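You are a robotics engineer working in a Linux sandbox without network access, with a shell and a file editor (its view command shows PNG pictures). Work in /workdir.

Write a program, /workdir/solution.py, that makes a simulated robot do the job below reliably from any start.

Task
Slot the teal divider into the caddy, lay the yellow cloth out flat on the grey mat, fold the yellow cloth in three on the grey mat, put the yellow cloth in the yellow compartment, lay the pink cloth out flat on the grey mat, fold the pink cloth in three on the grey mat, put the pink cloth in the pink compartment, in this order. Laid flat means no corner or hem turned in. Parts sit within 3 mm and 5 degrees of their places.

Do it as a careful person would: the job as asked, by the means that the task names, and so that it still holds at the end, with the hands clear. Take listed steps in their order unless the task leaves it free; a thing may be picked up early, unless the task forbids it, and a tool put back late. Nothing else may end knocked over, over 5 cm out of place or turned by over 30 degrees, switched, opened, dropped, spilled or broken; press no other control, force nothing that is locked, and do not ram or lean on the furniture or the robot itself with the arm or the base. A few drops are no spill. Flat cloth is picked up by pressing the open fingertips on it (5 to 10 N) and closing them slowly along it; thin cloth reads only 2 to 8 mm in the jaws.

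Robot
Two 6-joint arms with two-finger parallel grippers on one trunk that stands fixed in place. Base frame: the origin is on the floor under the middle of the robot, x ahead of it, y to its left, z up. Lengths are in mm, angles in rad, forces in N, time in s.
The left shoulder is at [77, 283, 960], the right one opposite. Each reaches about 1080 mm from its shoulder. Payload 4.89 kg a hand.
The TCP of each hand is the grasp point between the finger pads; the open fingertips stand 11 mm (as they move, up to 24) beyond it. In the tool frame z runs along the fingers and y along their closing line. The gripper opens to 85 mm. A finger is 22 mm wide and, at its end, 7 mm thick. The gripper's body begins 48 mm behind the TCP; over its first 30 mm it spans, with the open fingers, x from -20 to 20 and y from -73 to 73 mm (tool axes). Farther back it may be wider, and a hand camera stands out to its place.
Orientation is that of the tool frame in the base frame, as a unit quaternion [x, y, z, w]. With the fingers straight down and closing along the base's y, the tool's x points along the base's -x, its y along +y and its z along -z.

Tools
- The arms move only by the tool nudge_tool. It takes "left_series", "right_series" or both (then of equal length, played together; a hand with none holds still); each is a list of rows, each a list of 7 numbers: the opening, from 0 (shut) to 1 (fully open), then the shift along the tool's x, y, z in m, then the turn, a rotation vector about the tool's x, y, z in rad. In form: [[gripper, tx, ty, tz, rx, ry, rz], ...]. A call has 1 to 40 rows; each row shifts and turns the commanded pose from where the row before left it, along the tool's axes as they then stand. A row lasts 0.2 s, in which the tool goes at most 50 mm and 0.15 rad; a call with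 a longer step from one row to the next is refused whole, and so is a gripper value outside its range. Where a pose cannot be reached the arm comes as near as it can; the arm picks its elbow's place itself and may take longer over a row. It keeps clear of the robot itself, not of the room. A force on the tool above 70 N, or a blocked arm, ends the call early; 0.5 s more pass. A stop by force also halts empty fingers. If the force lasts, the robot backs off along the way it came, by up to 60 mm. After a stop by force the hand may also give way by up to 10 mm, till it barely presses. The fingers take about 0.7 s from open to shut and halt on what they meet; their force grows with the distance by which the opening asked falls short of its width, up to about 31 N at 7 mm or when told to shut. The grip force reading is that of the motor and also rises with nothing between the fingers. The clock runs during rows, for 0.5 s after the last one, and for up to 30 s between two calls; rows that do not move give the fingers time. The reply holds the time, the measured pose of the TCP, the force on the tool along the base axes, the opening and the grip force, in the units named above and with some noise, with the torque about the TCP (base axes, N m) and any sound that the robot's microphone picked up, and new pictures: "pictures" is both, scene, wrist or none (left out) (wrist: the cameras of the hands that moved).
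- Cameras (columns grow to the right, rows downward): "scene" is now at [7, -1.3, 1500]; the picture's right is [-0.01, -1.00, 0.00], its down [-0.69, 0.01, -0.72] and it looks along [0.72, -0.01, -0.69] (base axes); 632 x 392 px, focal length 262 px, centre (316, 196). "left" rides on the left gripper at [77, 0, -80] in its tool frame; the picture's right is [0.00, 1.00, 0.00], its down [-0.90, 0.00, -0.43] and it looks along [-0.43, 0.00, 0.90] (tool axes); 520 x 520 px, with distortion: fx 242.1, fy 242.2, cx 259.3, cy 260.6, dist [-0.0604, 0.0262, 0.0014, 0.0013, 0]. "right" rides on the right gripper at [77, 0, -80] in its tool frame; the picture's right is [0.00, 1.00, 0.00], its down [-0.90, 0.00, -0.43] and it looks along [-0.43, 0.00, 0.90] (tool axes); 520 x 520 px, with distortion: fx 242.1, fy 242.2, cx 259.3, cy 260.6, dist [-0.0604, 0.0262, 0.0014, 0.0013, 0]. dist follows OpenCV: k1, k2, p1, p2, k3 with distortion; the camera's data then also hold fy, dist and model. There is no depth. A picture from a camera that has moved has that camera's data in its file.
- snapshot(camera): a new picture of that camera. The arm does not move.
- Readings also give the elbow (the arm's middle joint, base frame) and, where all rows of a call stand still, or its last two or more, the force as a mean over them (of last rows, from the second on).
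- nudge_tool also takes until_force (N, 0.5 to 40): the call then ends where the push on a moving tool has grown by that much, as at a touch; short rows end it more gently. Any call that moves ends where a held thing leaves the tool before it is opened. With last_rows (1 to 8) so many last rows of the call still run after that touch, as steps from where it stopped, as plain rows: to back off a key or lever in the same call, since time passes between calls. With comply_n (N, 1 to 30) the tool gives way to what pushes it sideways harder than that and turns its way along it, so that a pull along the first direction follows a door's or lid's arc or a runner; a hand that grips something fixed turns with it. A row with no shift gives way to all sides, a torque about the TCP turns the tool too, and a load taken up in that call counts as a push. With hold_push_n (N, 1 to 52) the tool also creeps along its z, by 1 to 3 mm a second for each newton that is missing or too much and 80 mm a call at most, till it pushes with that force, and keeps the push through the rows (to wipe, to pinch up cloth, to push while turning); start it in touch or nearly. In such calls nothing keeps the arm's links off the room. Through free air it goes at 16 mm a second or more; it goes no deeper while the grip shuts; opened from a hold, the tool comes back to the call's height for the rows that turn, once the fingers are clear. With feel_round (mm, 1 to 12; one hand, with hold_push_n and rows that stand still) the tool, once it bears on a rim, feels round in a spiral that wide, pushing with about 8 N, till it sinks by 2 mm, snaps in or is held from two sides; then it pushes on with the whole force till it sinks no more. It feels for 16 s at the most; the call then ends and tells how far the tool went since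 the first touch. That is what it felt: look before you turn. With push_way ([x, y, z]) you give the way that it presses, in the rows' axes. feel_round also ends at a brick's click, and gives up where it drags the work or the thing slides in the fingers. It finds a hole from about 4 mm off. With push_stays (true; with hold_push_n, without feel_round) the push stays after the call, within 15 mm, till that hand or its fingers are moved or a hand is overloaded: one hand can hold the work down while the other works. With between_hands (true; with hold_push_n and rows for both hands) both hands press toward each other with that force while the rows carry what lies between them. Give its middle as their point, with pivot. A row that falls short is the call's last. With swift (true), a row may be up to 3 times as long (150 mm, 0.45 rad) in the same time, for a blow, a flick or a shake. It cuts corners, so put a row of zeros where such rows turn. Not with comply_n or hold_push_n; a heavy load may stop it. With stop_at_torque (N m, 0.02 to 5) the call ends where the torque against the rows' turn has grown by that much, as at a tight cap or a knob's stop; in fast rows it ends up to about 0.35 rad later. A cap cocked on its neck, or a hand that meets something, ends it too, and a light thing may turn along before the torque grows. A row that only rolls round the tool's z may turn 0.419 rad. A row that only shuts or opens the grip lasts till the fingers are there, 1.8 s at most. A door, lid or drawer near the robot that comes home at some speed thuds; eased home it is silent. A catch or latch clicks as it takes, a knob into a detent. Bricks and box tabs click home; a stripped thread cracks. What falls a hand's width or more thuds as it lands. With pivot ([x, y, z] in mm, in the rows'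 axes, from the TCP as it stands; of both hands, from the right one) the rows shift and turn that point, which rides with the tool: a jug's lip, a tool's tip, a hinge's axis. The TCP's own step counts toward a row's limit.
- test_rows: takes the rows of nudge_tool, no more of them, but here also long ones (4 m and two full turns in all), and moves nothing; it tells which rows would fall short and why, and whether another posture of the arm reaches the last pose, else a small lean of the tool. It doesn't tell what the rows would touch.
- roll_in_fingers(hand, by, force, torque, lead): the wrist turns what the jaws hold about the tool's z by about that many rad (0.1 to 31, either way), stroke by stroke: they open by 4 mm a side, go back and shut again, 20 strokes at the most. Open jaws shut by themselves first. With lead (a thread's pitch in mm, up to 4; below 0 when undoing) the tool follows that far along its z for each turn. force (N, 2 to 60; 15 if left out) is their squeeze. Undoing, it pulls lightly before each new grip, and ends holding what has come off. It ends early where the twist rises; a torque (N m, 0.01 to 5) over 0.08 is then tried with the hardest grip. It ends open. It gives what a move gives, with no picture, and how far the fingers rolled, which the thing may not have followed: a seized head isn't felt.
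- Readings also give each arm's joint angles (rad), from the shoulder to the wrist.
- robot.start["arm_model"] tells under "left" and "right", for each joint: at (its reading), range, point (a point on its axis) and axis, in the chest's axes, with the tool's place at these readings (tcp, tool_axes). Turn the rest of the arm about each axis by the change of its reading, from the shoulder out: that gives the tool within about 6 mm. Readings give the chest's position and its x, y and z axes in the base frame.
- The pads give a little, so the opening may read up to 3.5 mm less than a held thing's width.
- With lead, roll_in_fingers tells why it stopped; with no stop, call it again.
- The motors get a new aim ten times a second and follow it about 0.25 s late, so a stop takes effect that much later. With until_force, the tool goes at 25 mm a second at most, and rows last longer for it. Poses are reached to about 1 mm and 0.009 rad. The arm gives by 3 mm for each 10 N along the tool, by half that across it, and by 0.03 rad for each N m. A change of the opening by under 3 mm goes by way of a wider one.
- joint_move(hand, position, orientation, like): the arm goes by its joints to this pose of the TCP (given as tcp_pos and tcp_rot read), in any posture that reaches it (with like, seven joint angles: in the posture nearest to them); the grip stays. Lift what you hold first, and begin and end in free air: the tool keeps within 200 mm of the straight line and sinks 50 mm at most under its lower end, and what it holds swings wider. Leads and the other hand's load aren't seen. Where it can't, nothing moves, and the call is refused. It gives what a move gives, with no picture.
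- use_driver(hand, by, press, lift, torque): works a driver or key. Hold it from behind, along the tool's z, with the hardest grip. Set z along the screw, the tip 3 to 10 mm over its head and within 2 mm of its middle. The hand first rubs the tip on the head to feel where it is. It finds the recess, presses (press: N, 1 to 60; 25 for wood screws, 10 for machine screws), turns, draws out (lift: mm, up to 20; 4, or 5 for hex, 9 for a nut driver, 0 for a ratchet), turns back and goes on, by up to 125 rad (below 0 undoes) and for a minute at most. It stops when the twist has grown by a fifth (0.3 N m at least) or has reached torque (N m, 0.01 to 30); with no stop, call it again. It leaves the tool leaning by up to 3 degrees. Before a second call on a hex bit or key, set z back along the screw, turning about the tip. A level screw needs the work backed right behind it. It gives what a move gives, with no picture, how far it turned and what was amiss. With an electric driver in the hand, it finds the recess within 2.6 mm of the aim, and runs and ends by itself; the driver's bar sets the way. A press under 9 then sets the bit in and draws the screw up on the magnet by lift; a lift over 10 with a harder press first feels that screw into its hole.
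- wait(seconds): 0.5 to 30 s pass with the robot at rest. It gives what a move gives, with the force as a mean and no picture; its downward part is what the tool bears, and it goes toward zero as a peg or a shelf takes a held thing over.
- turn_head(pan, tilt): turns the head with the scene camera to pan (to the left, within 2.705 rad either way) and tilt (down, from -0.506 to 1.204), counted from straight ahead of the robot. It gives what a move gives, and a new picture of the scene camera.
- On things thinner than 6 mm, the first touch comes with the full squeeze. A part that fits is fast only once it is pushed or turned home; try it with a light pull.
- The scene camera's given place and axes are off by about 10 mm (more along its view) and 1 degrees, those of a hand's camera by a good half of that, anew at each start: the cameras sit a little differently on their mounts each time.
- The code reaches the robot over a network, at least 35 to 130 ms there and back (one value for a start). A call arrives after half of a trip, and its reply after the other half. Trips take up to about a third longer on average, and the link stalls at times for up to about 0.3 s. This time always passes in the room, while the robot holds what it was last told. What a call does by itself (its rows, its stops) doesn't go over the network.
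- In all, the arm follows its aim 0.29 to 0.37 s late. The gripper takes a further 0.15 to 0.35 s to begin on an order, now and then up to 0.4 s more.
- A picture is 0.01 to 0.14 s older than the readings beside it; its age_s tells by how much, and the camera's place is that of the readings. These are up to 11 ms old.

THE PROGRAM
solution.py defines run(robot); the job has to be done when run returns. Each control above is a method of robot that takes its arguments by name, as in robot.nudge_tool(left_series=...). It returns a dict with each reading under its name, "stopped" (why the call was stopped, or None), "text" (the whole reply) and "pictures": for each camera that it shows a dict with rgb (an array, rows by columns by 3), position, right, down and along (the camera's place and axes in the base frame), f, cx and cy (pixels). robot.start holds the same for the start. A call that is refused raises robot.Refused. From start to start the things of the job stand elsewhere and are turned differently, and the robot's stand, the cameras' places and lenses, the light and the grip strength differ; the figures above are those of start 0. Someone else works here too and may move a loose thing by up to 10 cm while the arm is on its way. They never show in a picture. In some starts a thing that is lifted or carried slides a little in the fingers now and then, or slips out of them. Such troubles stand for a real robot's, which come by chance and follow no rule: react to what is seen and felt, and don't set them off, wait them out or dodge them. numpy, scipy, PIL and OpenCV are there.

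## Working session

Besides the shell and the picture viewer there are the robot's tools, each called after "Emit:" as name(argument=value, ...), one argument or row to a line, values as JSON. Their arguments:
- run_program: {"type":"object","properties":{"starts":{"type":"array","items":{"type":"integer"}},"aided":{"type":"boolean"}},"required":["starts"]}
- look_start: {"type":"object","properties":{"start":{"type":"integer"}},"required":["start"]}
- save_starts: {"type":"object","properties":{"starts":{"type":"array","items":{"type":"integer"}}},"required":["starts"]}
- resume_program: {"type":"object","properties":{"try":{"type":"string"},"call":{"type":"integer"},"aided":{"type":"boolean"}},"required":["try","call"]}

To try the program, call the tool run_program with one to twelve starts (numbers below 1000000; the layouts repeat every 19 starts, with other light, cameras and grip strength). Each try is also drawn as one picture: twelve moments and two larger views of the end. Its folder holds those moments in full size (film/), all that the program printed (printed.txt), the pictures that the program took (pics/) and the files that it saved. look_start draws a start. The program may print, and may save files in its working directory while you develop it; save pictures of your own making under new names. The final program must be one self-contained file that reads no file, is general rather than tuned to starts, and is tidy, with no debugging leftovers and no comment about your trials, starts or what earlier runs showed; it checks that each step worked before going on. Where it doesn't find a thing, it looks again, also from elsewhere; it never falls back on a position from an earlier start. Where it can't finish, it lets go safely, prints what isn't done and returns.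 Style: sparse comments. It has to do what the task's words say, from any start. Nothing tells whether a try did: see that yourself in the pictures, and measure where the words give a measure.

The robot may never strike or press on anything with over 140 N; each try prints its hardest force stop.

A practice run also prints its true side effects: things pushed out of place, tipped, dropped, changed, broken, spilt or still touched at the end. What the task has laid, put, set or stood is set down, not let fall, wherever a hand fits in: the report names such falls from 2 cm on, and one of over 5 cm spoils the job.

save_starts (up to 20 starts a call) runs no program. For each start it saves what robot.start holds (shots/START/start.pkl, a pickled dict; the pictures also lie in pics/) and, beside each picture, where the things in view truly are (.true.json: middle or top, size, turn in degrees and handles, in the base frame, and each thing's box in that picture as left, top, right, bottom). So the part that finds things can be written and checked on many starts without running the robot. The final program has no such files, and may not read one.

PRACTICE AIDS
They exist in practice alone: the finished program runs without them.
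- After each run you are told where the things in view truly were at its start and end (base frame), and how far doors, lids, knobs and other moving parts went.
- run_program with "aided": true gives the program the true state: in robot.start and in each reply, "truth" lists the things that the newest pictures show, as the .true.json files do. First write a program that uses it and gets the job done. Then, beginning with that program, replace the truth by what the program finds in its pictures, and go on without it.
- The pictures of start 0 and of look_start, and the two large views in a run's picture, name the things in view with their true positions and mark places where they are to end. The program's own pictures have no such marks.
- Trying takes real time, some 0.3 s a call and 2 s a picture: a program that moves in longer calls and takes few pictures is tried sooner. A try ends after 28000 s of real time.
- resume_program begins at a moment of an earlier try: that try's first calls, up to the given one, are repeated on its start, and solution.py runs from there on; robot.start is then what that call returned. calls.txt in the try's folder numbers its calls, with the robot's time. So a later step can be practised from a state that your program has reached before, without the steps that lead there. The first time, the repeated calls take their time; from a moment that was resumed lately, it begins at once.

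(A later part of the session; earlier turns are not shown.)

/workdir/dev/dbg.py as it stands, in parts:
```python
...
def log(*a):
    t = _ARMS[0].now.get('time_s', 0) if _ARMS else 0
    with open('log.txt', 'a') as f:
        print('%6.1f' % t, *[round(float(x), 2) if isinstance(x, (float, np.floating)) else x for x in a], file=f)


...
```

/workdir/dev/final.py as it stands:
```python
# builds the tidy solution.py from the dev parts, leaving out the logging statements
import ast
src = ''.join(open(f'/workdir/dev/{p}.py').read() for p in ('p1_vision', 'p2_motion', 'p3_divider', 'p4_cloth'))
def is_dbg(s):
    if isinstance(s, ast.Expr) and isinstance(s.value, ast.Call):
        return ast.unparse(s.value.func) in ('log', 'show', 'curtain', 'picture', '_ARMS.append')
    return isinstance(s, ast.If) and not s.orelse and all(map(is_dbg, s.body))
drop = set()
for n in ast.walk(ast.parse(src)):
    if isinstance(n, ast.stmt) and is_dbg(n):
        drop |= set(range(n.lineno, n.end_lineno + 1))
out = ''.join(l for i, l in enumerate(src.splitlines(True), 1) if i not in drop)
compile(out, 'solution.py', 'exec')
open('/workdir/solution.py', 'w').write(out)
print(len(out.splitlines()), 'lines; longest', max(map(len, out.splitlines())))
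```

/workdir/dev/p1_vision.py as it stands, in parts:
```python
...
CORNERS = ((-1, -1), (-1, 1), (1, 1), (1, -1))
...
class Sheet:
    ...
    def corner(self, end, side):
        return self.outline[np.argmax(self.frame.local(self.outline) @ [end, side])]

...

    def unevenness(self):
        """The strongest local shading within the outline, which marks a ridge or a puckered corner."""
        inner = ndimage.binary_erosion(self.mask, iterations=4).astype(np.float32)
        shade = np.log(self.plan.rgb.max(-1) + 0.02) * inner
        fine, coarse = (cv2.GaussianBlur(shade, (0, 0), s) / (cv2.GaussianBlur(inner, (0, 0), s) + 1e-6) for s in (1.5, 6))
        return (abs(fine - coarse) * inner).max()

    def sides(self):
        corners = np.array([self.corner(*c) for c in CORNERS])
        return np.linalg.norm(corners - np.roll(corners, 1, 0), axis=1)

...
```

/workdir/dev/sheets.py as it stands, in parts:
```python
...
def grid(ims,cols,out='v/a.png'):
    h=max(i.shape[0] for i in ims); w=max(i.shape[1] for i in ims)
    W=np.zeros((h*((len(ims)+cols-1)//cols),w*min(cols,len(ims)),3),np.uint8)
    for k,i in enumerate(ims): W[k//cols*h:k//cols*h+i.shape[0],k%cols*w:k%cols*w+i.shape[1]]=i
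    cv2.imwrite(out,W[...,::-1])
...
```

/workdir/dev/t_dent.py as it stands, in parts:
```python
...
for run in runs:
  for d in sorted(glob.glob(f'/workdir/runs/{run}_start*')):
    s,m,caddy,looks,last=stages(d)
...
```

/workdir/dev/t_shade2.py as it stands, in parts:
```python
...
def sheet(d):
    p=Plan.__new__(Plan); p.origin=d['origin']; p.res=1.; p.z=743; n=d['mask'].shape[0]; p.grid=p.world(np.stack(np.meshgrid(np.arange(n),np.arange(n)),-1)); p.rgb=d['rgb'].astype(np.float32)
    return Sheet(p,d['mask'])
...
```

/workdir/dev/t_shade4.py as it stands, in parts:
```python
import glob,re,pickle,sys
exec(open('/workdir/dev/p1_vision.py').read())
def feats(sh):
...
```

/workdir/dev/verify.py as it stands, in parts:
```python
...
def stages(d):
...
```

```bash
cd /workdir && cat dev/p4_cloth.py
```

```text
# ---------------------------------------------------------------- the cloths

class Pincher:
    """Pinches, carries, lays down and draws cloth with one hand or both."""
    HELD = 0.8  # least opening that counts as cloth in the jaws
    PRESS = 9.0

    def __init__(self, arms):
        self.arms = arms

    def pose(self, h, point, yaw, gap, lean=(0, 0, 0)):
        """Keeps the closing line level; to reach far, the hand leans about that line and turns a little."""
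        options = []
        for turn in (0, -15, 15, -30, 30, -45, 45):
            way = heading(yaw + turn)
            pose = self.arms.tips_at(h, point, yaw + turn, gap, lean, way * np.sign(way @ self.arms.outward(h, point)))
            options.append((np.linalg.norm(pose.lean) + 0.35 * abs(turn), pose))
        return min(options, key=lambda o: o[0])[1]

    def hover(self, poses):
        arms = self.arms
        arms.rise(poses, min(p.pos[2] for p in poses.values()) + 70)
        arms.travel(**{h: [p.moved(110 * UP), p.moved(55 * UP)] for h, p in poses.items()})
        arms.settle(*poses)

    def press(self, hands, force, rows=10):
        self.arms.go(**{h: [self.arms.aim[h]] * rows for h in hands}, hold_push_n=force)

    def touch(self, poses, force, rows=10):
        """Sets the fingertips down; False if one of them met something above the cloth."""
        arms = self.arms
        arms.go(**{h: p.moved(4 * UP) for h, p in poses.items()}, step=12, until_force=4)
        self.press(poses, force, rows)
        heights = [arms.measured(h).tip[2] - p.tip[2] for h, p in poses.items()]
        log('  touch', np.array(heights), [(arms.force(h).round(1), arms.now[h + '_ft_torque']) for h in poses])
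        return max(heights) < 14

    def slide_finger(self, h, way, gaps):
        """Way points that move only the finger on the side `way`, while the other one stands still."""
        pose = self.arms.aim[h]
        line = pose.rot.apply([0, 1, 0])
        line = line * np.sign(line @ way)
        return [p.moved(line * (p.gap - pose.gap) / 2) for p in gripping(pose, gaps)]

    def gather(self, ways):
        """Shuts the pressing jaws from the side `ways`."""
        paths = {h: self.slide_finger(h, way, [*np.arange(self.arms.aim[h].gap - 4, 0, -4), 0, 0, 0]) for h, way in ways.items()}
        self.arms.go(**paths, hold_push_n=self.PRESS)

    def regather(self, ways):
        """Lets go and gathers anew a little aside."""
        arms = self.arms
        eased = {h: arms.aim[h].but(gap=20) for h in ways}
        anew = {h: eased[h].but(gap=32).moved(3 * UP + 8 * way - 10 * SIDE[h] * left_of(way)) for h, way in ways.items()}
        arms.go(**{h: gripping(p, [20] * 3) + [p.moved(30 * UP)] for h, p in eased.items()}, step=10)
        arms.go(**{h: [p.moved(25 * UP)] * 3 for h, p in anew.items()})
        self.touch(anew, self.PRESS)
        self.gather(ways)

    def rock(self, ways):
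        """Eases the jaws and tips them before they shut again, which lets the layers settle."""
        arms, paths = self.arms, {}
        for h, way in ways.items():
            pose, gap = arms.aim[h], arms.width(h) + 6
            tipped = arms.tips_at(h, pose.tip + 2 * UP, pose.yaw, 0, pose.lean + 25 * way)
            paths[h] = gripping(pose, [gap] * 3) + gripping(tipped, [gap] + [0] * 5) + [pose]
        arms.go(**paths)

    def squeeze(self, ways):
        self.arms.go(**{h: gripping(self.arms.aim[h], [0] * 6) for h in ways})

    def pinch(self, poses, ways, thickest=np.inf):
        """Takes up the cloth under the fingertips; a hand that misses tries further in."""
        arms, todo = self.arms, dict(poses)
        for _ in range(3):
            if not self.touch(todo, self.PRESS):
                break
            self.gather({h: ways[h] for h in todo})
            log('  shut', [(h, arms.width(h)) for h in todo])
            for remedy in (self.squeeze, self.regather, self.squeeze, self.rock, self.rock):
                wads = {h: ways[h] for h in todo if arms.width(h) > thickest}  # jaws kept apart don't hold every layer
                if wads:
                    remedy(wads)
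                    log('NOTE', remedy.__name__, [arms.width(h) for h in wads])
            arms.go(**{h: arms.aim[h].moved(10 * UP) for h in todo}, step=10)
            log('  pinched', [(h, arms.width(h)) for h in todo])
            todo = {h: p.moved(-5 * ways[h]) for h, p in todo.items() if arms.width(h) < self.HELD + 0.5}
            if not todo:
                for h in poses:
                    arms.holding[h] = self.HELD
                return True
            arms.go(**{h: [p.moved(16 * UP)] * 3 for h, p in todo.items()})
        self.let_go(poses, 40)
        return False

    def let_go(self, hands, gap):
        arms = self.arms
        for h in hands:
            arms.holding[h] = None
        arms.go(**{h: [arms.aim[h].but(gap=gap)] * 3 for h in hands})
        arms.go(**{h: arms.aim[h].moved(70 * UP) for h in hands}, step=25)

    def smooth_out(self, ways, gap, shifts):
        """Presses the pinches down, opens them toward `ways` and draws the cloth on by `shifts`."""
        arms = self.arms
        for h in ways:
            arms.holding[h] = None
        self.press(ways, 5, 6)
        arms.go(**{h: self.slide_finger(h, way, [*np.arange(5, gap, 5), gap, gap]) for h, way in ways.items()}, hold_push_n=5)
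        if max(np.linalg.norm(s) for s in shifts.values()) > 1:
            arms.go(**{h: arms.aim[h].moved(s) for h, s in shifts.items()}, step=6, hold_push_n=3)
        arms.go(**{h: arms.aim[h].moved(70 * UP) for h in ways}, step=25)

    def draw(self, points, shifts, yaw):
        """Pins the cloth with shut fingertips and draws it along."""
        arms = self.arms
        poses = {h: arms.tips_at(h, p, yaw - 90 * SIDE[h]) for h, p in points.items()}
        self.hover(poses)
        if self.touch(poses, 3, 8):
            arms.go(**{h: arms.aim[h].moved(s) for h, s in shifts.items()}, step=8, hold_push_n=3)
        arms.go(**{h: arms.aim[h].moved(70 * UP) for h in points}, step=25)


class Cloth:
    GAP = 30.0
    HEM = 12.0  # of cloth left outside a pinch at an edge

    def __init__(self, table, name):
        self.table, self.arms, self.name = table, table.arms, name
        self.fingers = Pincher(self.arms)
        self.mat = table.mat
        self.place = None
        self.failed_lays = self.lifts = 0

    def on_mat(self, point, margin=0.0):
        return bool((abs(self.mat.local(point)) < MAT_SIDE / 2 - margin).all())

    def find(self):
        table = self.table
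        sheet = table.search(lambda view: find_sheet(view, self.name, self.mat.centre, np.array([420, 520]),
                                                     self.mat.z + 10, table.caddy, 2.5), ((0, 0), (0, 250), (150, 100)))
        if sheet is None and not (self.lifts and self.take_out()):
            raise Failed(f'the {self.name} cloth was not found')
        self.place = sheet.middle if sheet else self.mat.centre

    def look(self):
        """The cloth as the nearer hand's camera sees it from above."""
        arms, mat = self.arms, self.mat
        for attempt in range(6):
            if self.place is None:
                self.find()
            h = 'left' if self.place[1] > mat.centre[1] + 90 else 'right'
            z = mat.z + (1 if self.on_mat(self.place) else 8)
            aside = Pose(at(self.place, mat.z + 220) + [-60, -330 * SIDE[h], 0], arms.aim[OTHER[h]].yaw)
            arms.rise(HANDS, mat.z + 100)
            arms.travel(**{h: camera_on(at(self.place, z), 0, 370, 5), OTHER[h]: aside})
            sheet = find_sheet(arms.look(h), self.name, self.place, 260, z, self.table.caddy)
            if sheet is None:
                self.place = None
                continue
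            centred = np.linalg.norm(at(sheet.middle - self.place, 0)) < 55 + 15 * attempt
            self.place = sheet.middle
            if centred:
                show(self, sheet)
                return sheet
        raise Failed(f'the {self.name} cloth could not be seen')

    def unmoved(self, sheet, h):
        """Whether the outline under this hand still lies where it was seen."""
        plan = Plan(self.arms.look(h), self.arms.aim[h].tip, 60, sheet.plan.z, 2.0)
        differs = coloured(plan.rgb, self.name) != (sheet.covers(plan.grid) > 0.5)
        log('  unmoved', differs[tones(plan.rgb)[2] > 0.25].mean())
        return differs[tones(plan.rgb)[2] > 0.25].mean() < 0.3

    def is_flat(self, sheet, slack):
        """Slack, from 0 to 1, allows for the creases that much handling leaves."""
        return (np.sqrt(sheet.area) > (0.975 - 0.012 * slack) * CLOTH and sheet.sides().min() > (0.96 - 0.01 * slack) * CLOTH
                and all(sheet.corner_angle(*c) < 116 + 9 * slack and self.on_mat(sheet.corner(*c), 4) for c in CORNERS)
                and (slack == 1 or sheet.unevenness() < 0.072 + 0.015 * slack))

    def take(self, sheet, poses, ways, **options):
        """Pinches at these poses; notes the line between the hands and how they are turned against it."""
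        arms = self.arms
        self.fingers.hover(poses)
        if not self.unmoved(sheet, 'right') or not self.fingers.pinch(poses, ways, **options):
            return False
        a, b = (arms.aim[h].tip for h in HANDS)
        self.line, self.span = Frame(at((a + b) / 2, self.mat.z), wrap(bearing(a - b) - 90)), np.linalg.norm(at(a - b, 0))
        return True

    def splay(self, h, frame):
        """The lean that keeps the nearer wrist back where one hand works behind the other."""
        inward = -SIDE[h] * frame.v
        return 40 * max(inward[0] - 0.3, 0) * inward

    def held_at(self, frame, u, z, lean=0.0, apart=0.0):
        """The hands' poses with the held line across a frame; the fingers lean along its u, or the wrists apart."""
        return {h: self.arms.tips_at(h, frame.point(u, SIDE[h] * self.span / 2, z), frame.yaw + self.turn[h], 0,
                                     (lean + apart * (-25 if h == 'left' else 12)) * frame.u + (1 - apart) * self.splay(h, frame))
                for h in HANDS}

    def follow(self, path, **options):
        return self.arms.go(**{h: [poses[h] for poses in path] for h in HANDS}, **options)

    def carry(self, frame, end, path, **options):
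        """Moves the held line through (advance, height, lean of the fingers ahead) points toward this end of a frame."""
        return self.follow([self.held_at(frame, end * u, z, end * lean) for u, z, lean in path], **options)

    def edge_poses(self, sheet, end):
        """Pinches across the edge at its two corners, with both fingertips on the cloth and clear of a tub's walls."""
        corners = {h: sheet.corner(end, SIDE[h]) for h in HANDS}
        edge = Frame(corners['right'], wrap(bearing(corners['left'] - corners['right']) - 90))
        walled = not self.on_mat(sheet.middle)
        poses = {}
        for h in HANDS:
            for more in range(0, 40, 2):
                point = corners[h] - end * (self.HEM + 4 * walled + self.GAP / 2) * edge.u - SIDE[h] * (15 + more) * edge.v
                pose = self.fingers.pose(h, at(point, self.mat.z + 2 + 2 * walled), edge.yaw - 90 * SIDE[h], self.GAP,
                                         (not walled) * self.splay(h, edge))
                pads = [point + pose.rot.apply([x, y * (self.GAP / 2 + 3), 0]) for x in (-7, 7) for y in (-1, 1)]
                room = sheet.size[1] / 2 - abs(sheet.frame.local(point)[1])
                needed = 23 + 0.55 * np.linalg.norm(pose.lean) + 0.25 * abs(wrap(pose.yaw - sheet.frame.yaw + 90, 180))
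                if sheet.covers(pads).min() > 0.5 and room >= walled * needed:
                    break
            poses[h] = pose
            log('  take', h, corners[h], more, pose.yaw, pose.lean)
        return poses, edge

    def best_edge(self, sheet, shun):
        """The edge within reach that is most like a hem with its two corners, as (sheet turned to it, end)."""
        turns = range(-135, 136, 15) if self.on_mat(sheet.middle) else [0]
        options = []
        for turned in (sheet.turned(sheet.frame.yaw + turn) for turn in turns):
            for end in (-1, 1):
                a, b = (turned.corner(end, SIDE[h]) for h in HANDS)
                yaw = wrap(bearing(a - b) - 90)
                askew = abs(yaw - bearing(a + b))  # of the edge to the robot, as the arms must not cross
                lean = max(np.linalg.norm(self.arms.tips_at(h, corner, 0).lean) for h, corner in zip(HANDS, (a, b)))
                merit = (np.mean([turned.squareness(end, side) for side in (-1, 1)]) - abs(turned.edge_length(end) - CLOTH) / 200
                         - abs(yaw - turned.frame.yaw) / 300 - askew / 2000 - 0.3 * (end * heading(yaw) @ shun > 0.7))
                options.append((merit - (lean > 55) - (askew > 92), turned, end))
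        return max(options, key=lambda o: o[0])[1:]

    def string_out(self, h, pose, way):
        """Picks the cloth up with one hand and draws it out on the mat; False if the pinch fails."""
        self.arms.park(OTHER[h])
        self.fingers.hover({h: pose})
        if not self.fingers.pinch({h: pose}, {h: way}):
            return False
        log('NOTE string')
        self.put_back()
        return True

    def lay(self, sheet, end):
        """Lifts the cloth by an edge, pulls that taut and draws the cloth out over the mat."""
        arms, mat = self.arms, self.mat
        poses, edge = self.edge_poses(sheet, end)
        self.failed_lays += 1
        if arms.crowded(poses) or self.failed_lays % 3 == 0:
            h = min(HANDS, key=lambda h: np.linalg.norm(poses[h].lean))
            self.string_out(h, poses[h], end * edge.u)
            return False
        if not self.take(sheet, poses, {h: end * edge.u for h in HANDS}):
            return False
        self.turn = {h: poses[h].yaw - edge.yaw for h in HANDS}
        hang = CLOTH - self.HEM - self.GAP
        self.carry(self.line, end, [(-10, 50, 0), (-90, hang + 45, 0)], step=35)
        shares = np.linspace(0, 1, 2 + int(abs(self.line.yaw - mat.yaw) / 15))[1:]
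        self.follow([self.held_at(self.line.toward(mat, t), -end * (90 + 60 * t), hang + 45) for t in shares], step=40)
        self.span = CLOTH
        self.carry(mat, end, [(-150, hang + 45, 0)], step=4, until_force=3)
        self.span = np.linalg.norm(arms.aim['left'].tip - arms.aim['right'].tip) - 4
        log('  span', self.span, edge.yaw, end)
        last = 150 - self.HEM - self.GAP
        self.carry(mat, end, [(-150, hang + 5, 0), (-105, hang - 35, 22), (0, hang / 2, 45), (last - 30, 36, 45), (last - 5, 24, 45)], step=30)
        self.carry(mat, end, [(last - 9, 9, 32), (last - 13, 6, 0)], step=8)
        self.fingers.smooth_out({h: end * mat.u for h in HANDS}, 40, {h: 13 * end * mat.u + 3 * SIDE[h] * mat.v for h in HANDS})
        self.place, self.failed_lays = mat.point(20 * end, 0), 0
        return True

    def draw_edge(self, sheet, end):
        """Draws the two corners at this end apart and along the mat, which pulls the wrinkles out."""
< truncated lines 285-287 >
...dge_length(end), CLOTH) / 2 - 14), 2) for h in HANDS}
        self.fingers.draw(points, {h: goals[h] - points[h] for h in HANDS}, frame.yaw)
        self.place = mat.point(25 * end, 0)

    def spread(self, sheet):
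        """Lays the cloth out anew while it has folds, and draws it to and fro while it has only wrinkles."""
        end, strokes, shun = 0, 0, np.zeros(3)
        for tries in range(40):
            if end <= 0 and self.is_flat(sheet, min(tries / 12, 1)):
                return sheet
            on_mat = self.on_mat(sheet.middle, 80)
            nearly = on_mat and np.sqrt(sheet.area) > 0.925 * CLOTH and sheet.sides().min() > 0.86 * CLOTH
            if end and nearly and strokes < 4 + (end > 0):
                end, strokes = -end, strokes + 1
                self.draw_edge(sheet, end)
            else:
                turned, best = self.best_edge(sheet, shun)
                end, strokes = best * self.lay(turned, best), 0
                shun = on_mat * best * (self.mat if end else turned.frame).u
            sheet = self.look()
        raise Failed(f'the {self.name} cloth could not be laid flat')

    def fold(self, sheet):
        """Pinches the near crease and lays it on the far edge, so that three panels lie on each other."""
        arms, fingers, frame = self.arms, self.fingers, sheet.frame
        poses, goals, gap = {}, {}, 36
        for h in HANDS:
            near, far = (sheet.corner(end, SIDE[h]) for end in (-1, 1))
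            point = near + (far - near) / 3 - 2 * frame.u - 17 * SIDE[h] * frame.v
            for _ in range(20):
                if sheet.covers([point + 14 * SIDE[h] * frame.v + k * frame.u for k in (-20, 20)]).min() > 0.5:
                    break
                point = point - 2 * SIDE[h] * frame.v
            poses[h] = fingers.pose(h, at(point, self.mat.z + 2), frame.yaw - 90 * SIDE[h], gap)
            goals[h] = frame.point(frame.local(far)[0] - gap / 2, frame.local(point)[1] + SIDE[h])
        if not self.take(sheet, poses, {h: -frame.u for h in HANDS}):
            return False
        starts = {h: at(arms.aim[h].tip, frame.z) for h in HANDS}
        self.follow([{h: arms.tips_at(h, starts[h] + share * (goals[h] - starts[h]) + z * UP, poses[h].yaw, 0,
                                      -36 * lean * frame.u, frame.u) for h in HANDS}
                     for share, z, lean in ((0.06, 24, 0), (0.25, 52, 0), (0.5, 62, 0.2), (0.78, 46, 0.6), (1, 12, 1))], step=12)
        log('  folded', [arms.aim[h].lean for h in HANDS])
        arms.holding = {h: None for h in HANDS}
        self.follow([{h: arms.aim[h].but(gap=g).moved(UP * g / 3) for h in HANDS} for g in (10, 20, 20, 20)])
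        self.follow([{h: arms.tips_at(h, arms.aim[h].tip + z * UP + u * frame.u, poses[h].yaw, 20, arms.aim[h].lean, frame.u) for h in HANDS}
                     for u, z in ((26, 5), (34, 60))], step=10)
        self.place = frame.point(80, 0)
        return True

    def is_folded(self, sheet):
        width = sheet.area / sheet.size[1]
        return (0.28 * CLOTH < width < 0.41 * CLOTH and sheet.size[0] < 0.45 * CLOTH and 0.93 * CLOTH < sheet.size[1] < 1.12 * CLOTH
                and all(self.on_mat(sheet.corner(*c)) for c in CORNERS))

    def compartment(self):
        """The compartment's floor, with u across it."""
        table = self.table
        side = table.yellow_side * (1 if self.name == 'yellow' else -1)
        return Frame(table.caddy.point(0, 65 * side), table.caddy.yaw + 90)

    def take_strip(self, sheet):
        """Pushes the lower crease and the upper hem together into the jaws, near both ends of the folded cloth."""
        frame, poses = sheet.frame, {}
        outline = frame.local(sheet.outline)
        gap, clear = (37, 41, 34)[self.lifts % 3], 3
        self.lifts += 1
        for h in HANDS:
            v = SIDE[h] * 110
            u = outline[abs(outline[:, 1] - v) < 11, 0].min()
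            poses[h] = self.arms.tips_at(h, at(frame.point(u - clear + gap / 2, v), self.mat.z + 3), frame.yaw - 90, gap, 7 * frame.u)
        self.turn = {h: -90 for h in HANDS}
        self.drop = sheet.area / sheet.size[1] + clear - gap
        return self.take(sheet, poses, {h: -frame.u for h in HANDS}, thickest=6.5)

    def hanging_length(self):
        """How far the cloth hangs down between the hands, as the head's camera sees it."""
        a, b = (self.arms.aim[h].tip for h in HANDS)
        view = self.arms.look('scene')
        seen = coloured(view.sample(np.linspace(a, b, 40)[None, 4:-4] - np.arange(-40, 280, 4)[:, None, None] * UP), self.name)
        curtain(view, a, b)
        return 4 * (seen.mean(1) > 0.2).sum()

    def compartment_below(self, goal):
        """Whether the right camera sees the floor's far outer corner where it is expected."""
        view = self.arms.look('right')
        shares = [[coloured(view.sample(np.linspace(goal.point(*a), goal.point(*b), 20)[None]), self.name).mean()
                   for a, b in (((-60 + d, 0), (-60 + d, -120)), ((-45, -147 + d), (-10, -147 + d)))] for d in (12, -12)]
        log('  below', shares)
        return min(shares[0]) > 0.7 and max(shares[1]) < 0.3

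    def turning(self, goal, z):
        """The way from above the mat to above the compartment; the left hand leans aside to make room."""
        return [self.held_at(self.line.toward(goal, k / 5), 42, z, 0, min(k / 3, 1)) for k in range(6)]

    def held_in(self, goal, u, z):
        """Poses within the compartment; where the left hand has to lean far, it stays back and above the divider."""
        for back in range(0, 80, 2):
            left = self.held_at(goal, u + back, z, 0, 1)['left']
            lean = np.linalg.norm(left.lean)
            if lean < 55:
                break
        cos, sin, _ = heading(lean)
        least = max(9 + 1.4 * max(lean - 27, 0), BOARD[2] + (19 - (62 - u - back) * cos) / sin)
        left = left.moved(UP * max(goal.z + least - left.tip[2], 0))
        right = self.held_at(goal, u, z, 0, 1)['right']
        slack = np.linalg.norm(left.tip - right.tip) - self.span + min(back / 3, 3)
        return {'left': left, 'right': right.moved(slack * goal.v)}

    def lay_into(self, goal):
        """Sets the lower edge on the floor and lays the cloth ahead; at long reach, it lands near and is drawn on."""
        arms = self.arms
        stretched = np.linalg.norm(self.held_at(goal, -10, 9, 0, 1)['left'].lean) > 48
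        landing = Frame(goal.point(0, 12 * stretched), goal.yaw)
        path = [self.held_in(landing, u, z) for u, z in ((47, self.drop + 33), (19, 44), (38 - self.drop, 9))]
        self.follow(path[:1], step=15)
        self.follow(path[1:], step=8, until_force=4)
        log('  lowered', arms.aim['left'].lean,
            [goal.local(arms.measured(h).tip).round().tolist() + [round(arms.measured(h).tip[2] - goal.z)] for h in HANDS])
        if stretched:
            self.release('left', goal)
            arms.go(right=self.held_at(goal, 33 - self.drop, 11, 0, 1)['right'], step=8, until_force=4)
            self.release('right', goal)
        else:
            self.release('right', goal)
            arms.go(left=arms.tips_at('left', arms.aim['left'].tip, arms.aim['left'].yaw), until_force=5)
            self.release('left', goal)

    def release(self, h, goal):
        """Opens the leading finger and leaves upward past the pinched cloth, so that this falls ahead."""
        arms = self.arms
        arms.holding[h], gap = None, arms.width(h) + 11.5
        arms.go(**{h: self.fingers.slide_finger(h, -goal.u, [gap - 7, gap, gap, gap])})
        pose = arms.aim[h]
        arms.go(**{h: [arms.tips_at(h, pose.tip - 12 * goal.u + z * UP, pose.yaw, gap, pose.lean) for z in (30, 90)]}, step=12)
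        away = {'left': arms.in_reach(h, arms.aim[h].moved(150 * goal.u + 40 * UP)),
                'right': arms.tips_at(h, goal.point(-130, -110, 200), pose.yaw, gap)}
        arms.go(**{h: away[h]}, step=30)

    def store(self, sheet):
        """Carries the folded cloth hanging from its long side and lays it down across the compartment."""
        arms, goal = self.arms, self.compartment()
        if not self.take_strip(sheet):
            return False
        self.span += 2
        self.carry(self.line, 1, [(6, 26, 0), (36, 60, 0), (42, 190, 0)], step=15)
        length = self.hanging_length()
        log('  hanging', length, self.drop)
        if length > CLOTH / 2:
            self.put_back()
            return False
        way = self.turning(goal, 140)
        arrived = self.follow(way, step=25) or (not arms.now['stopped'] and self.follow(way[-1:], step=12))
        log('  carried', arrived, [arms.width(h) for h in HANDS], arms.aim['left'].lean)
        if not arrived or not self.compartment_below(goal):
            self.follow(way[::-1], step=25)
            self.put_back(CLOTH / 3)
            return False
        self.lay_into(goal)
        return True

    def put_back(self, length=CLOTH):
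        """Draws whatever hangs from the hands out over the mat and lets go."""
        arms, mat = self.arms, self.mat
        hands = [h for h in HANDS if arms.holding[h] is not None]
        self.place = None
        try:
            arms.park(*set(HANDS) - set(hands))
            if len(hands) == 2:
                self.carry(mat, -1, [(-length / 2 - 10, max(length, 130), 0), (length / 2 - 10, 10, 0)], step=25)
            elif hands:
                h, = hands
                arms.rise(hands, mat.z + 400)
                arms.go(**{h: [arms.tips_at(h, mat.point(u, 0, z), arms.aim[h].yaw) for u, z in ((150, 380), (150, 310), (-130, 10))]}, step=25)
        except Slipped:
            return self.put_back()
        if hands:
            self.fingers.smooth_out({h: -mat.u for h in hands}, 40, {h: 0 * UP for h in hands})
            self.place = mat.centre

    def recover(self):
        """After a slip, the other hand sets its corner down again, or else lays out what it has lifted."""
        arms, mat = self.arms, self.mat
        low = [h for h in HANDS if arms.holding[h] is not None and arms.aim[h].tip[2] < mat.z + 75
               and mat.local(arms.aim[h].tip)[1] > -MAT_SIDE / 2]
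        if low:
            log('NOTE set down')
            arms.holding = {h: None for h in HANDS}
            arms.go(**{h: arms.aim[h].moved((mat.z + 12 - arms.aim[h].tip[2]) * UP) for h in low}, step=10, until_force=3)
            self.fingers.let_go(low, 24)
        else:
            self.put_back()

    def view_caddy(self, must_find=True):
        """A picture of the caddy from above, which also updates where it stands."""
        arms, table = self.arms, self.table
        for _ in range(3):
            arms.rise(HANDS, self.mat.z + 110)
            arms.travel(left=Pose(self.mat.point(-60, 150, 250), arms.aim['left'].yaw))
            arms.travel(right=camera_at(table.caddy.point(-25, 0, 300), table.caddy.yaw, 12))
            view = arms.look('right')
            found = rough_caddy(view, self.mat.centre)
            if found is not None:
                fit = fit_caddy(view, *found)
                log('  caddy', table.caddy.local(found[0].centre), fit and table.caddy.local(fit.centre))
                shift = np.linalg.norm(found[0].centre - table.caddy.centre)
                table.caddy = fit or found[0]
                if shift < 25:
                    return view
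            elif must_find:
                table.find_caddy()
            else:
                return view
        raise Failed('the caddy could not be seen')

    def floor_shades(self, view):
        """The log brightness all over the compartment's floor."""
        goal = self.compartment()
        u, v = np.meshgrid(np.arange(-52, 53, 2.0), np.arange(-140, 141, 2.0))
        rgb = view.sample(goal.point(0, 0, 5) + u[..., None] * goal.u + v[..., None] * goal.v)
        return cv2.blur(np.log(rgb.mean(-1) + 0.02), (3, 3))

    def is_stored(self, empty):
        """Whether the cloth lies wholly in its compartment; one that hangs over a wall is taken out again."""
        view = self.view_caddy(must_find=False)
        goal = self.compartment()
        change = np.ptp(np.percentile(self.floor_shades(view) - empty, (5, 95)))
        plan = Plan(view, goal.centre, 230, goal.z + Divider.RIM, 2.0)
        outside = blobs(coloured(plan.rgb, self.name) & (abs(goal.local(plan.grid)) > [66, 155]).any(-1), 50, 2)
        picture(Plan(view, goal.centre, 260, goal.z + 5), 'caddy')
        log('STORED', change, [4 * int(b.sum()) for b in outside], [(Frame(goal.centre, goal.yaw - 90).local(t['corners']).round().astype(int).tolist(), t['top_z'] - 743) for t in self.arms.truth if t['name'] == self.name + ' cloth'])
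        self.place = None
        if change > 0.16 and outside:
            self.take_out()
        return change > 0.16 and not outside

    def take_out(self):
        goal = self.compartment()
        return any(self.string_out('right', self.fingers.pose('right', goal.point(0, v, 3), goal.yaw, self.GAP), goal.v)
                   for v in (-90, 0, 90))

    def put_away(self):
        folded = False
        for _ in range(30):
            try:
                empty = self.floor_shades(self.view_caddy()) if folded else None
                sheet = self.look()
                if not (folded and self.is_folded(sheet)):
                    folded = self.fold(self.spread(sheet))
                elif self.store(sheet) and self.is_stored(empty):
                    return
            except Slipped:
                self.recover()
        raise Failed(f'the {self.name} cloth could not be folded and put away')


# ---------------------------------------------------------------- the job

def clear_hands(arms, table):
    """Sets down on the mat whatever is still held, and parks the hands."""
    held = [h for h in HANDS if arms.holding[h] is not None]
    if held:
        arms.holding.update({h: -np.inf for h in held})
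        arms.rise(held, table.mat.z + 160)
        arms.park(*set(HANDS) - set(held))
        arms.travel(**{h: Pose(table.mat.point(0, 100 * SIDE[h], 160), 0, -40 * SIDE[h] * table.mat.v) for h in held})
        arms.set_down({h: arms.aim[h].moved(-140 * UP) for h in held})
    arms.park(*HANDS)


def run(robot):
    arms, table = Arms(robot), None
    _ARMS.append(arms)
    steps = {'slot the divider into the caddy': lambda: Divider(table).slot_in(),
             'lay out, fold and store the yellow cloth': lambda: Cloth(table, 'yellow').put_away(),
             'lay out, fold and store the pink cloth': lambda: Cloth(table, 'pink').put_away()}
    try:
        table = Table(arms)
        for step in list(steps):
            steps[step]()
            del steps[step]
    except Exception as reason:  # whatever the cause, the hands have to let go and clear
        log('FAILED', repr(reason))
        print(f'Stopped: {reason}. Not done: {"; ".join(steps)}.')
    clear_hands(arms, table)
```

```bash
cd /workdir && cat dev/t_shade6.py dev/verify.py; cat dev/mock.py | head -60
```

```text
import sys,glob,re,pickle,os
src=open('/workdir/dev/verify.py').read(); exec(src[:src.index("if __name__")])
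items=[]
for f in sorted(glob.glob('/workdir/runs/0[234]*_start*/log.txt')):
    for line in open(f):
        m=re.search(r'SHEET (\d+) .*side (\d+) ang \[(.*?)\] sides \[(.*?)\] top \[(.*)\]',line)
        if not m: continue
        n,side=int(m[1]),int(m[2]); ang=eval(m[3]); sides=[float(x) for x in m[4].split()]
        if side<249 or min(sides)<240 or not m[5]: continue
        g=glob.glob(f[:-7]+'top%02d_*.png'%n)
        if not g: continue
        name=g[0].split('_')[-1][:-4]
        im=cv2.imread(g[0]); rgb=np.ascontiguousarray(im[::-1,::-1,::-1].transpose(1,0,2)).astype(np.float32)/215
        p=Plan.__new__(Plan); p.origin=np.zeros(2); p.res=1.; p.z=743; k=rgb.shape[0]; p.grid=p.world(np.stack(np.meshgrid(np.arange(k),np.arange(k)),-1)); p.rgb=rgb
        sh=Sheet(p,blobs(closed(coloured(rgb,name),3),3600)[0])
        ok=side>=253 and max(ang)<=118 and min(sides)>=249
        inner=ndimage.binary_erosion(sh.mask,iterations=4); w=inner.astype(np.float32); shade=np.log(rgb.max(-1)+0.02)*w
        fine,coarse=(cv2.GaussianBlur(shade,(0,0),s)[inner]/cv2.GaussianBlur(w,(0,0),s)[inner] for s in (2.5,8)); r=fine-coarse
        D=[np.linalg.norm(p.grid[inner]-sh.corner(*c),axis=1) for c in CORNERS]
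        items.append((f.split('/')[-2],n,ok,float(re.search(r'-?[0-9.]+',m[5])[0]),abs(r).max(),*[max(r[d<R].std() for d in D) for R in (35,50)]))
A=np.array([i[3:] for i in items if i[2]]); np.set_printoptions(precision=4,suppress=True)
print(len(A)); print(np.percentile(A[A[:,0]<=8],[50,90,95,99],axis=0))
for col,edges in ((1,(0,.05,.06,.07,.08,.1,1)),(2,(0,.014,.016,.018,.02,.023,1)),(3,(0,.014,.016,.018,.02,.023,1))):
    print('col',col,[(a,int(k.sum()),np.percentile(A[k,0],[50,100]).tolist()) for a,b in zip(edges,edges[1:]) for k in [(A[:,col]>=a)&(A[:,col]<b)] if k.any()])
by={(i[0],i[1]):i for i in items}
for i in items:
    if i[6]>0.022 and (i[0],i[1]+2) in by: j=by[i[0],i[1]+2]; print(i[0],i[1],'top',i[3],'->',j[3],'corner %.3f -> %.3f'%(i[6],j[6]),end=' | ')
print()
for d in sorted(glob.glob('/workdir/runs/042_start*')):
    s,m,caddy,looks,last=stages(d); out=[]
    for name,L in looks.items():
        sh=L[-2][2]; inner=ndimage.binary_erosion(sh.mask,iterations=4); w=inner.astype(np.float32); shade=np.log(sh.plan.rgb.max(-1)+0.02)*w
        fine,coarse=(cv2.GaussianBlur(shade,(0,0),s)[inner]/cv2.GaussianBlur(w,(0,0),s)[inner] for s in (2.5,8)); r=fine-coarse
        D=[np.linalg.norm(sh.plan.grid[inner]-sh.corner(*c),axis=1) for c in CORNERS]
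        out.append(np.array([abs(r).max(),*[max(r[d<R].std() for d in D) for R in (35,50)]]))
    print(s,*out)
# stages of each try, from its saved pictures: the last flat look, the folded look and the caddy
import sys,glob,json,os,re
sys.path.insert(0,'/workdir')
exec(open('/workdir/solution.py').read())
from PIL import Image
MATS=[(760,-25),(660,-75),(760,-125),(710,25),(610,-75),(660,25),(660,-25),(710,-25),(610,-75),(710,-25),(660,25),(660,25),(710,75),(660,-25),(710,-75),(660,75),(610,-75),(760,25),(660,-75)]
def load(f):
    d=json.load(open(f)); d['rgb']=np.array(Image.open(f[:-4]+'png').convert('RGB')); return d
def top(view,c,z,txt,half=190):
    p=Plan(view,c,half,z); im=np.ascontiguousarray(np.clip(p.rgb*215,0,255).astype(np.uint8).transpose(1,0,2)[::-1,::-1,::-1])
    for i,t in enumerate(txt.split('\n')): cv2.putText(im,t,(4,16+17*i),0,0.55,(0,0,0),2 if 0 else 1,cv2.LINE_AA)
    return im
def stages(d):
    s=int(d.split('start')[-1]); m=np.array([*MATS[s%19],742.]); caddy=Frame(m+[5,-325,3],0)
    fs=sorted(glob.glob(d+'/pics/*_right.json'),key=lambda f:int(os.path.basename(f).split('_')[0]))
    white=None; looks={'yellow':[],'pink':[]}; last=None
    for f in fs[1:]:
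        pic=load(f); v=View(pic); n=int(os.path.basename(f).split('_')[0])
        if white is None: white=table_white(Plan(v,m,220,742,3.0).rgb)
        v=View(pic,white=white); h=v.pos[2]-742
        if 335<h<420 and v.pos[1]>m[1]-120 and n>60:
            for name in looks:
                sh=find_sheet(v,name,m,230,743,caddy)
                if sh is not None and np.linalg.norm(sh.middle-m)<130: looks[name].append((n,v,sh))
        if v.pos[1]<m[1]-250 and h>250: last=(n,v)
    return s,m,caddy,looks,last
if __name__=='__main__':
    rows=[]
    ds=sorted(glob.glob(f'/workdir/runs/{sys.argv[1]}_start*'),key=lambda d:int(d.split('start')[-1]))
    if len(sys.argv)>2: ds=[d for d in ds if d.split('start')[-1] in sys.argv[2:]]
    for d in ds:
        s,m,caddy,looks,last=stages(d); row=[]; txt=f'{s}:'
        for name,L in looks.items():
            kinds=''.join('F' if sh.size[0]<125 and sh.size[1]>235 else 'o' if np.sqrt(sh.area)>248 else '.' for _,_,sh in L)
            k=len(kinds.rstrip('F'))-1; txt+=f' {name} {kinds}'
            for n,v,sh in (L[k],L[k+1]):
                row.append(top(v,m,743,f'{s} #{n} {sh.size.round().astype(int)}'))
            txt+=f' flat {np.sqrt(L[k][2].area):.0f} folded {L[k+1][2].area/L[k+1][2].size[1]:.0f} |'
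        row.append(top(last[1],caddy.centre,750,f'{s} #{last[0]}')); rows.append(np.hstack(row)); print(txt)
    for i in range(0,len(rows),4): cv2.imwrite(f'/workdir/v/check{i//4}.png',np.vstack(rows[i:i+4]))
# dry run of the cloth moves on an ideal robot: catches exceptions, reports reach and arm clearance
import sys,os,pickle
os.chdir('/tmp'); sys.path.insert(0,'/workdir/dev')
src=open('/workdir/solution.py').read(); exec(src)
import cam
caps=open('/workdir/dev/caps.py').read(); exec(caps[caps.index('def links'):caps.index("if __name__")])
def log(*a): pass
def show(*a): pass
def in_caddy(*a): pass
def picture(*a): pass
def curtain(*a): pass
class Mock:
    class Refused(Exception): pass
    def __init__(s):
        s.start=pickle.load(open('/workdir/shots/0/start.pkl','rb')); s.now=dict(s.start); s.rec=[]
    def nudge_tool(s,**kw):
        rows={h:kw[h+'_series'] for h in HANDS if h+'_series' in kw}
        for i in range(len(next(iter(rows.values())))):
            for h,r in rows.items():
                g,*t=r[i]; R=Rot.from_quat(s.now[h+'_tcp_rot'])
                assert np.linalg.norm(t[:3])<0.0501 and np.linalg.norm(t[3:])<0.1501,(t,)
                s.now[h+'_tcp_pos']=(np.array(s.now[h+'_tcp_pos'])+R.apply(t[:3])*1000).tolist(); s.now[h+'_tcp_rot']=(R*Rot.from_rotvec(t[3:])).as_quat().tolist()
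                s.now[h+'_grip_width']=max(g*85,2)
            s.rec.append({h:Pose.of(s.now[h+'_tcp_pos'],Rot.from_quat(s.now[h+'_tcp_rot']),0,s.now[h+'_grip_width']) for h in HANDS})
        return dict(s.now,stopped=None,time_s=0)
    def snapshot(s,camera): return s.start
    def turn_head(s,**k): return s.start
def rect(c,size,z=743):
    p=Plan.__new__(Plan); p.origin=np.array(c[:2],float)-260; p.res=1.; p.z=z; p.grid=p.world(np.stack(np.meshgrid(np.arange(520),np.arange(520)),-1))
    m=np.zeros((520,520),bool); m[260-size[1]//2:260+size[1]//2,260-size[0]//2:260+size[0]//2]=1
    return Sheet(p,m)
def report(tag):
    rec=r.rec; r.rec=[]
    if not rec: return ''
    c=min((*clear(p['left'],p['right']),2*i,len(rec)) for i,p in enumerate(rec[::2])); sp=min(arms.spare_reach(h,p[h]) for p in rec for h in HANDS)
    far=max((p[h].pos-242*p[h].rot.apply(UP))[0] for p in rec for h in HANDS)
    return f"{tag}: clr {c[0]}{'' if c[0]>40 else c[1:]} reach {sp:.0f} wx {far-tab.mat.centre[0]:.0f} |"
Cloth.unmoved=lambda *a:True
if __name__=='__main__':
  for k in map(int,sys.argv[1:]):
    r=Mock(); arms=Arms(r); L=_LAYOUTS[k]; tab=Table.__new__(Table); tab.arms=arms
    tab.mat=Frame((*L[:2],741),0); tab.caddy=Frame((L[0]+5,L[1]-325,745),0); tab.yellow_side=1; out=[]
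    for name in ('yellow','pink'):
        c=Cloth(tab,name); arms.park(*HANDS); r.rec=[]; m=tab.mat
        c.lay(rect((L[2]+(-90 if name=='yellow' else 88),L[3]),(190,186),749),1 if name=='yellow' else -1); out.append(report('lay'))
        if name=='pink':
            c.lay(rect(m.centre,(260,260)),1);c.lay(rect(m.centre,(260,260)),-1); c.draw_edge(rect(m.centre,(260,260)),1); c.draw_edge(rect(m.centre,(260,260)),-1); out.append(report('relay'))
            for tn in (-90,90):
                for e in (-1,1):
                    s=rect(m.centre,(260,260)).turned(tn); mid=s.corner(e,1)+s.corner(e,-1)
                    if abs(tn-bearing(mid))<92:
                        arms.travel(right=camera_on(m.centre,0,370,5),left=Pose(m.point(-60,330,220),-90)); r.rec=[]; c.lay(s,e); out.append(report(f'side{tn},{e}'))
            c.fold(rect(m.point(-18,0),(260,260))); out.append(report('fold'))
        c.hanging_length=lambda:60; c.compartment_below=lambda g:True
        c.store(rect(m.point(68,0),(94,264))); out.append(report('store'))
    c.compartment_below=lambda g:False; c.store(rect(m.point(68,0),(94,264))); out.append(report('back'))
    arms.holding['left']=0.8; c.put_back(); out.append(report('one'))
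    Cloth.hanging_length(c); Cloth.compartment_below(c,c.compartment()); c.is_folded(rect(m.point(68,0),(94,264))); c.best_edge(rect(m.centre,(260,260)),0*UP); c.lay(rect(m.centre,(130,130)),1); out.append(report('lump')); c.is_flat(rect(m.centre,(260,260)),1); arms.holding["left"]=0.8; c.recover(); c.take_out(); f=c.fingers; c.take_strip(rect(m.point(68,0),(94,264))); W={h:-m.u for h in HANDS}; arms.holding={h:None for h in HANDS}; r.rec=[]; f.squeeze(W); f.regather(W); f.rock(W); out.append(report("rem")); arms.holding["left"]=0.8; c.recover()
    print(k,*out)
```

```bash
cd /workdir && cp dev/p1_vision.py dev/p1_042.py && cp dev/p4_cloth.py dev/p4_042.py && python3 - <<'E'
p='dev/p1_vision.py'; s=open(p).read()
a=s.index('    def unevenness(self):'); b=s.index('    def sides(self):')
s=s[:a]+'''    def is_even(self, tolerance):
        """Whether the shading within the outline shows neither a ridge nor an arched corner."""
        inner = ndimage.binary_erosion(self.mask, iterations=4)
        weight = inner.astype(np.float32)
        shade = np.log(self.plan.rgb.max(-1) + 0.02) * weight
        fine, coarse = (cv2.GaussianBlur(shade, (0, 0), s)[inner] / cv2.GaussianBlur(weight, (0, 0), s)[inner] for s in (2.5, 8))
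        relief = (fine - coarse) / tolerance
        corners = [np.linalg.norm(self.plan.grid[inner] - self.corner(*c), axis=1) < 35 for c in CORNERS]
        return abs(relief).max() < 0.075 and all(relief[near].std() < 0.023 for near in corners)

'''+s[b:]
open(p,'w').write(s)
p='dev/p4_cloth.py'; s=open(p).read()
old="(slack == 1 or sheet.unevenness() < 0.072 + 0.015 * slack))"
assert old in s
s=s.replace(old,"(slack == 1 or sheet.is_even(1 + 0.2 * slack)))")
open(p,'w').write(s)
E
grep -n unevenness dev/p?_[a-z]*.py dev/dbg.py dev/mock.py; python3 dev/final.py; diff dev/final_042.py solution.py
cat > dev/t_even.py <<'E'
import sys,glob
src=open('/workdir/dev/verify.py').read(); exec(src[:src.index("if __name__")])
for run in sys.argv[1:]:
  for d in sorted(glob.glob(f'/workdir/runs/{run}_start*')):
    s,m,caddy,looks,last=stages(d); out=[]
    for name,L in looks.items():
        kinds=''.join('F' if sh.size[0]<125 and sh.size[1]>235 else ('o' if sh.is_even(1.05) else 'x') if np.sqrt(sh.area)>248 else '.' for _,_,sh in L)
        out.append(name+' '+kinds)
    print(run,s,*out)
E
python3 dev/t_even.py 041 042
```

```text
1592 lines; longest 144
388,393c388,396
<     def unevenness(self):
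<         """The strongest local shading within the outline, which marks a ridge or a puckered corner."""
<         inner = ndimage.binary_erosion(self.mask, iterations=4).astype(np.float32)
<         shade = np.log(self.plan.rgb.max(-1) + 0.02) * inner
<         fine, coarse = (cv2.GaussianBlur(shade, (0, 0), s) / (cv2.GaussianBlur(inner, (0, 0), s) + 1e-6) for s in (1.5, 6))
<         return (abs(fine - coarse) * inner).max()
---
>     def is_even(self, tolerance):
>         """Whether the shading within the outline shows neither a ridge nor an arched corner."""
>         inner = ndimage.binary_erosion(self.mask, iterations=4)
>         weight = inner.astype(np.float32)
>         shade = np.log(self.plan.rgb.max(-1) + 0.02) * weight
>         fine, coarse = (cv2.GaussianBlur(shade, (0, 0), s)[inner] / cv2.GaussianBlur(weight, (0, 0), s)[inner] for s in (2.5, 8))
>         relief = (fine - coarse) / tolerance
>         corners = [np.linalg.norm(self.plan.grid[inner] - self.corner(*c), axis=1) < 35 for c in CORNERS]
>         return abs(relief).max() < 0.075 and all(relief[near].std() < 0.023 for near in corners)
1216c1219
<                 and (slack == 1 or sheet.unevenness() < 0.072 + 0.015 * slack))
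---
>                 and (slack == 1 or sheet.is_even(1 + 0.2 * slack)))
041 1007 yellow  pink 
041 1008 yellow  pink 
041 1009 yellow  pink 
041 1010 yellow  pink 
041 1011 yellow  pink 
041 1012 yellow  pink 
041 1013 yellow  pink 
041 1014 yellow  pink 
041 1019 yellow  pink 
041 1021 yellow  pink 
041 1022 yellow  pink 
041 1024 yellow  pink 
042 319603 yellow xoF...xoooF pink oooF
042 327569 yellow ooooF pink .ooF
042 455935 yellow .xooF pink .xoF
042 45600 yellow xoooF pink xooF
042 589290 yellow ..ooF pink .ooF
042 669486 yellow xoooF pink .xoF
042 785126 yellow .xF pink ..oF
042 817606 yellow .ooF pink .xoF
042 821407 yellow xoF pink xooooooF
042 869244 yellow .xooF pink xxoF
042 930807 yellow ....F pink .F
042 933157 yellow .xooF pink oooF
```

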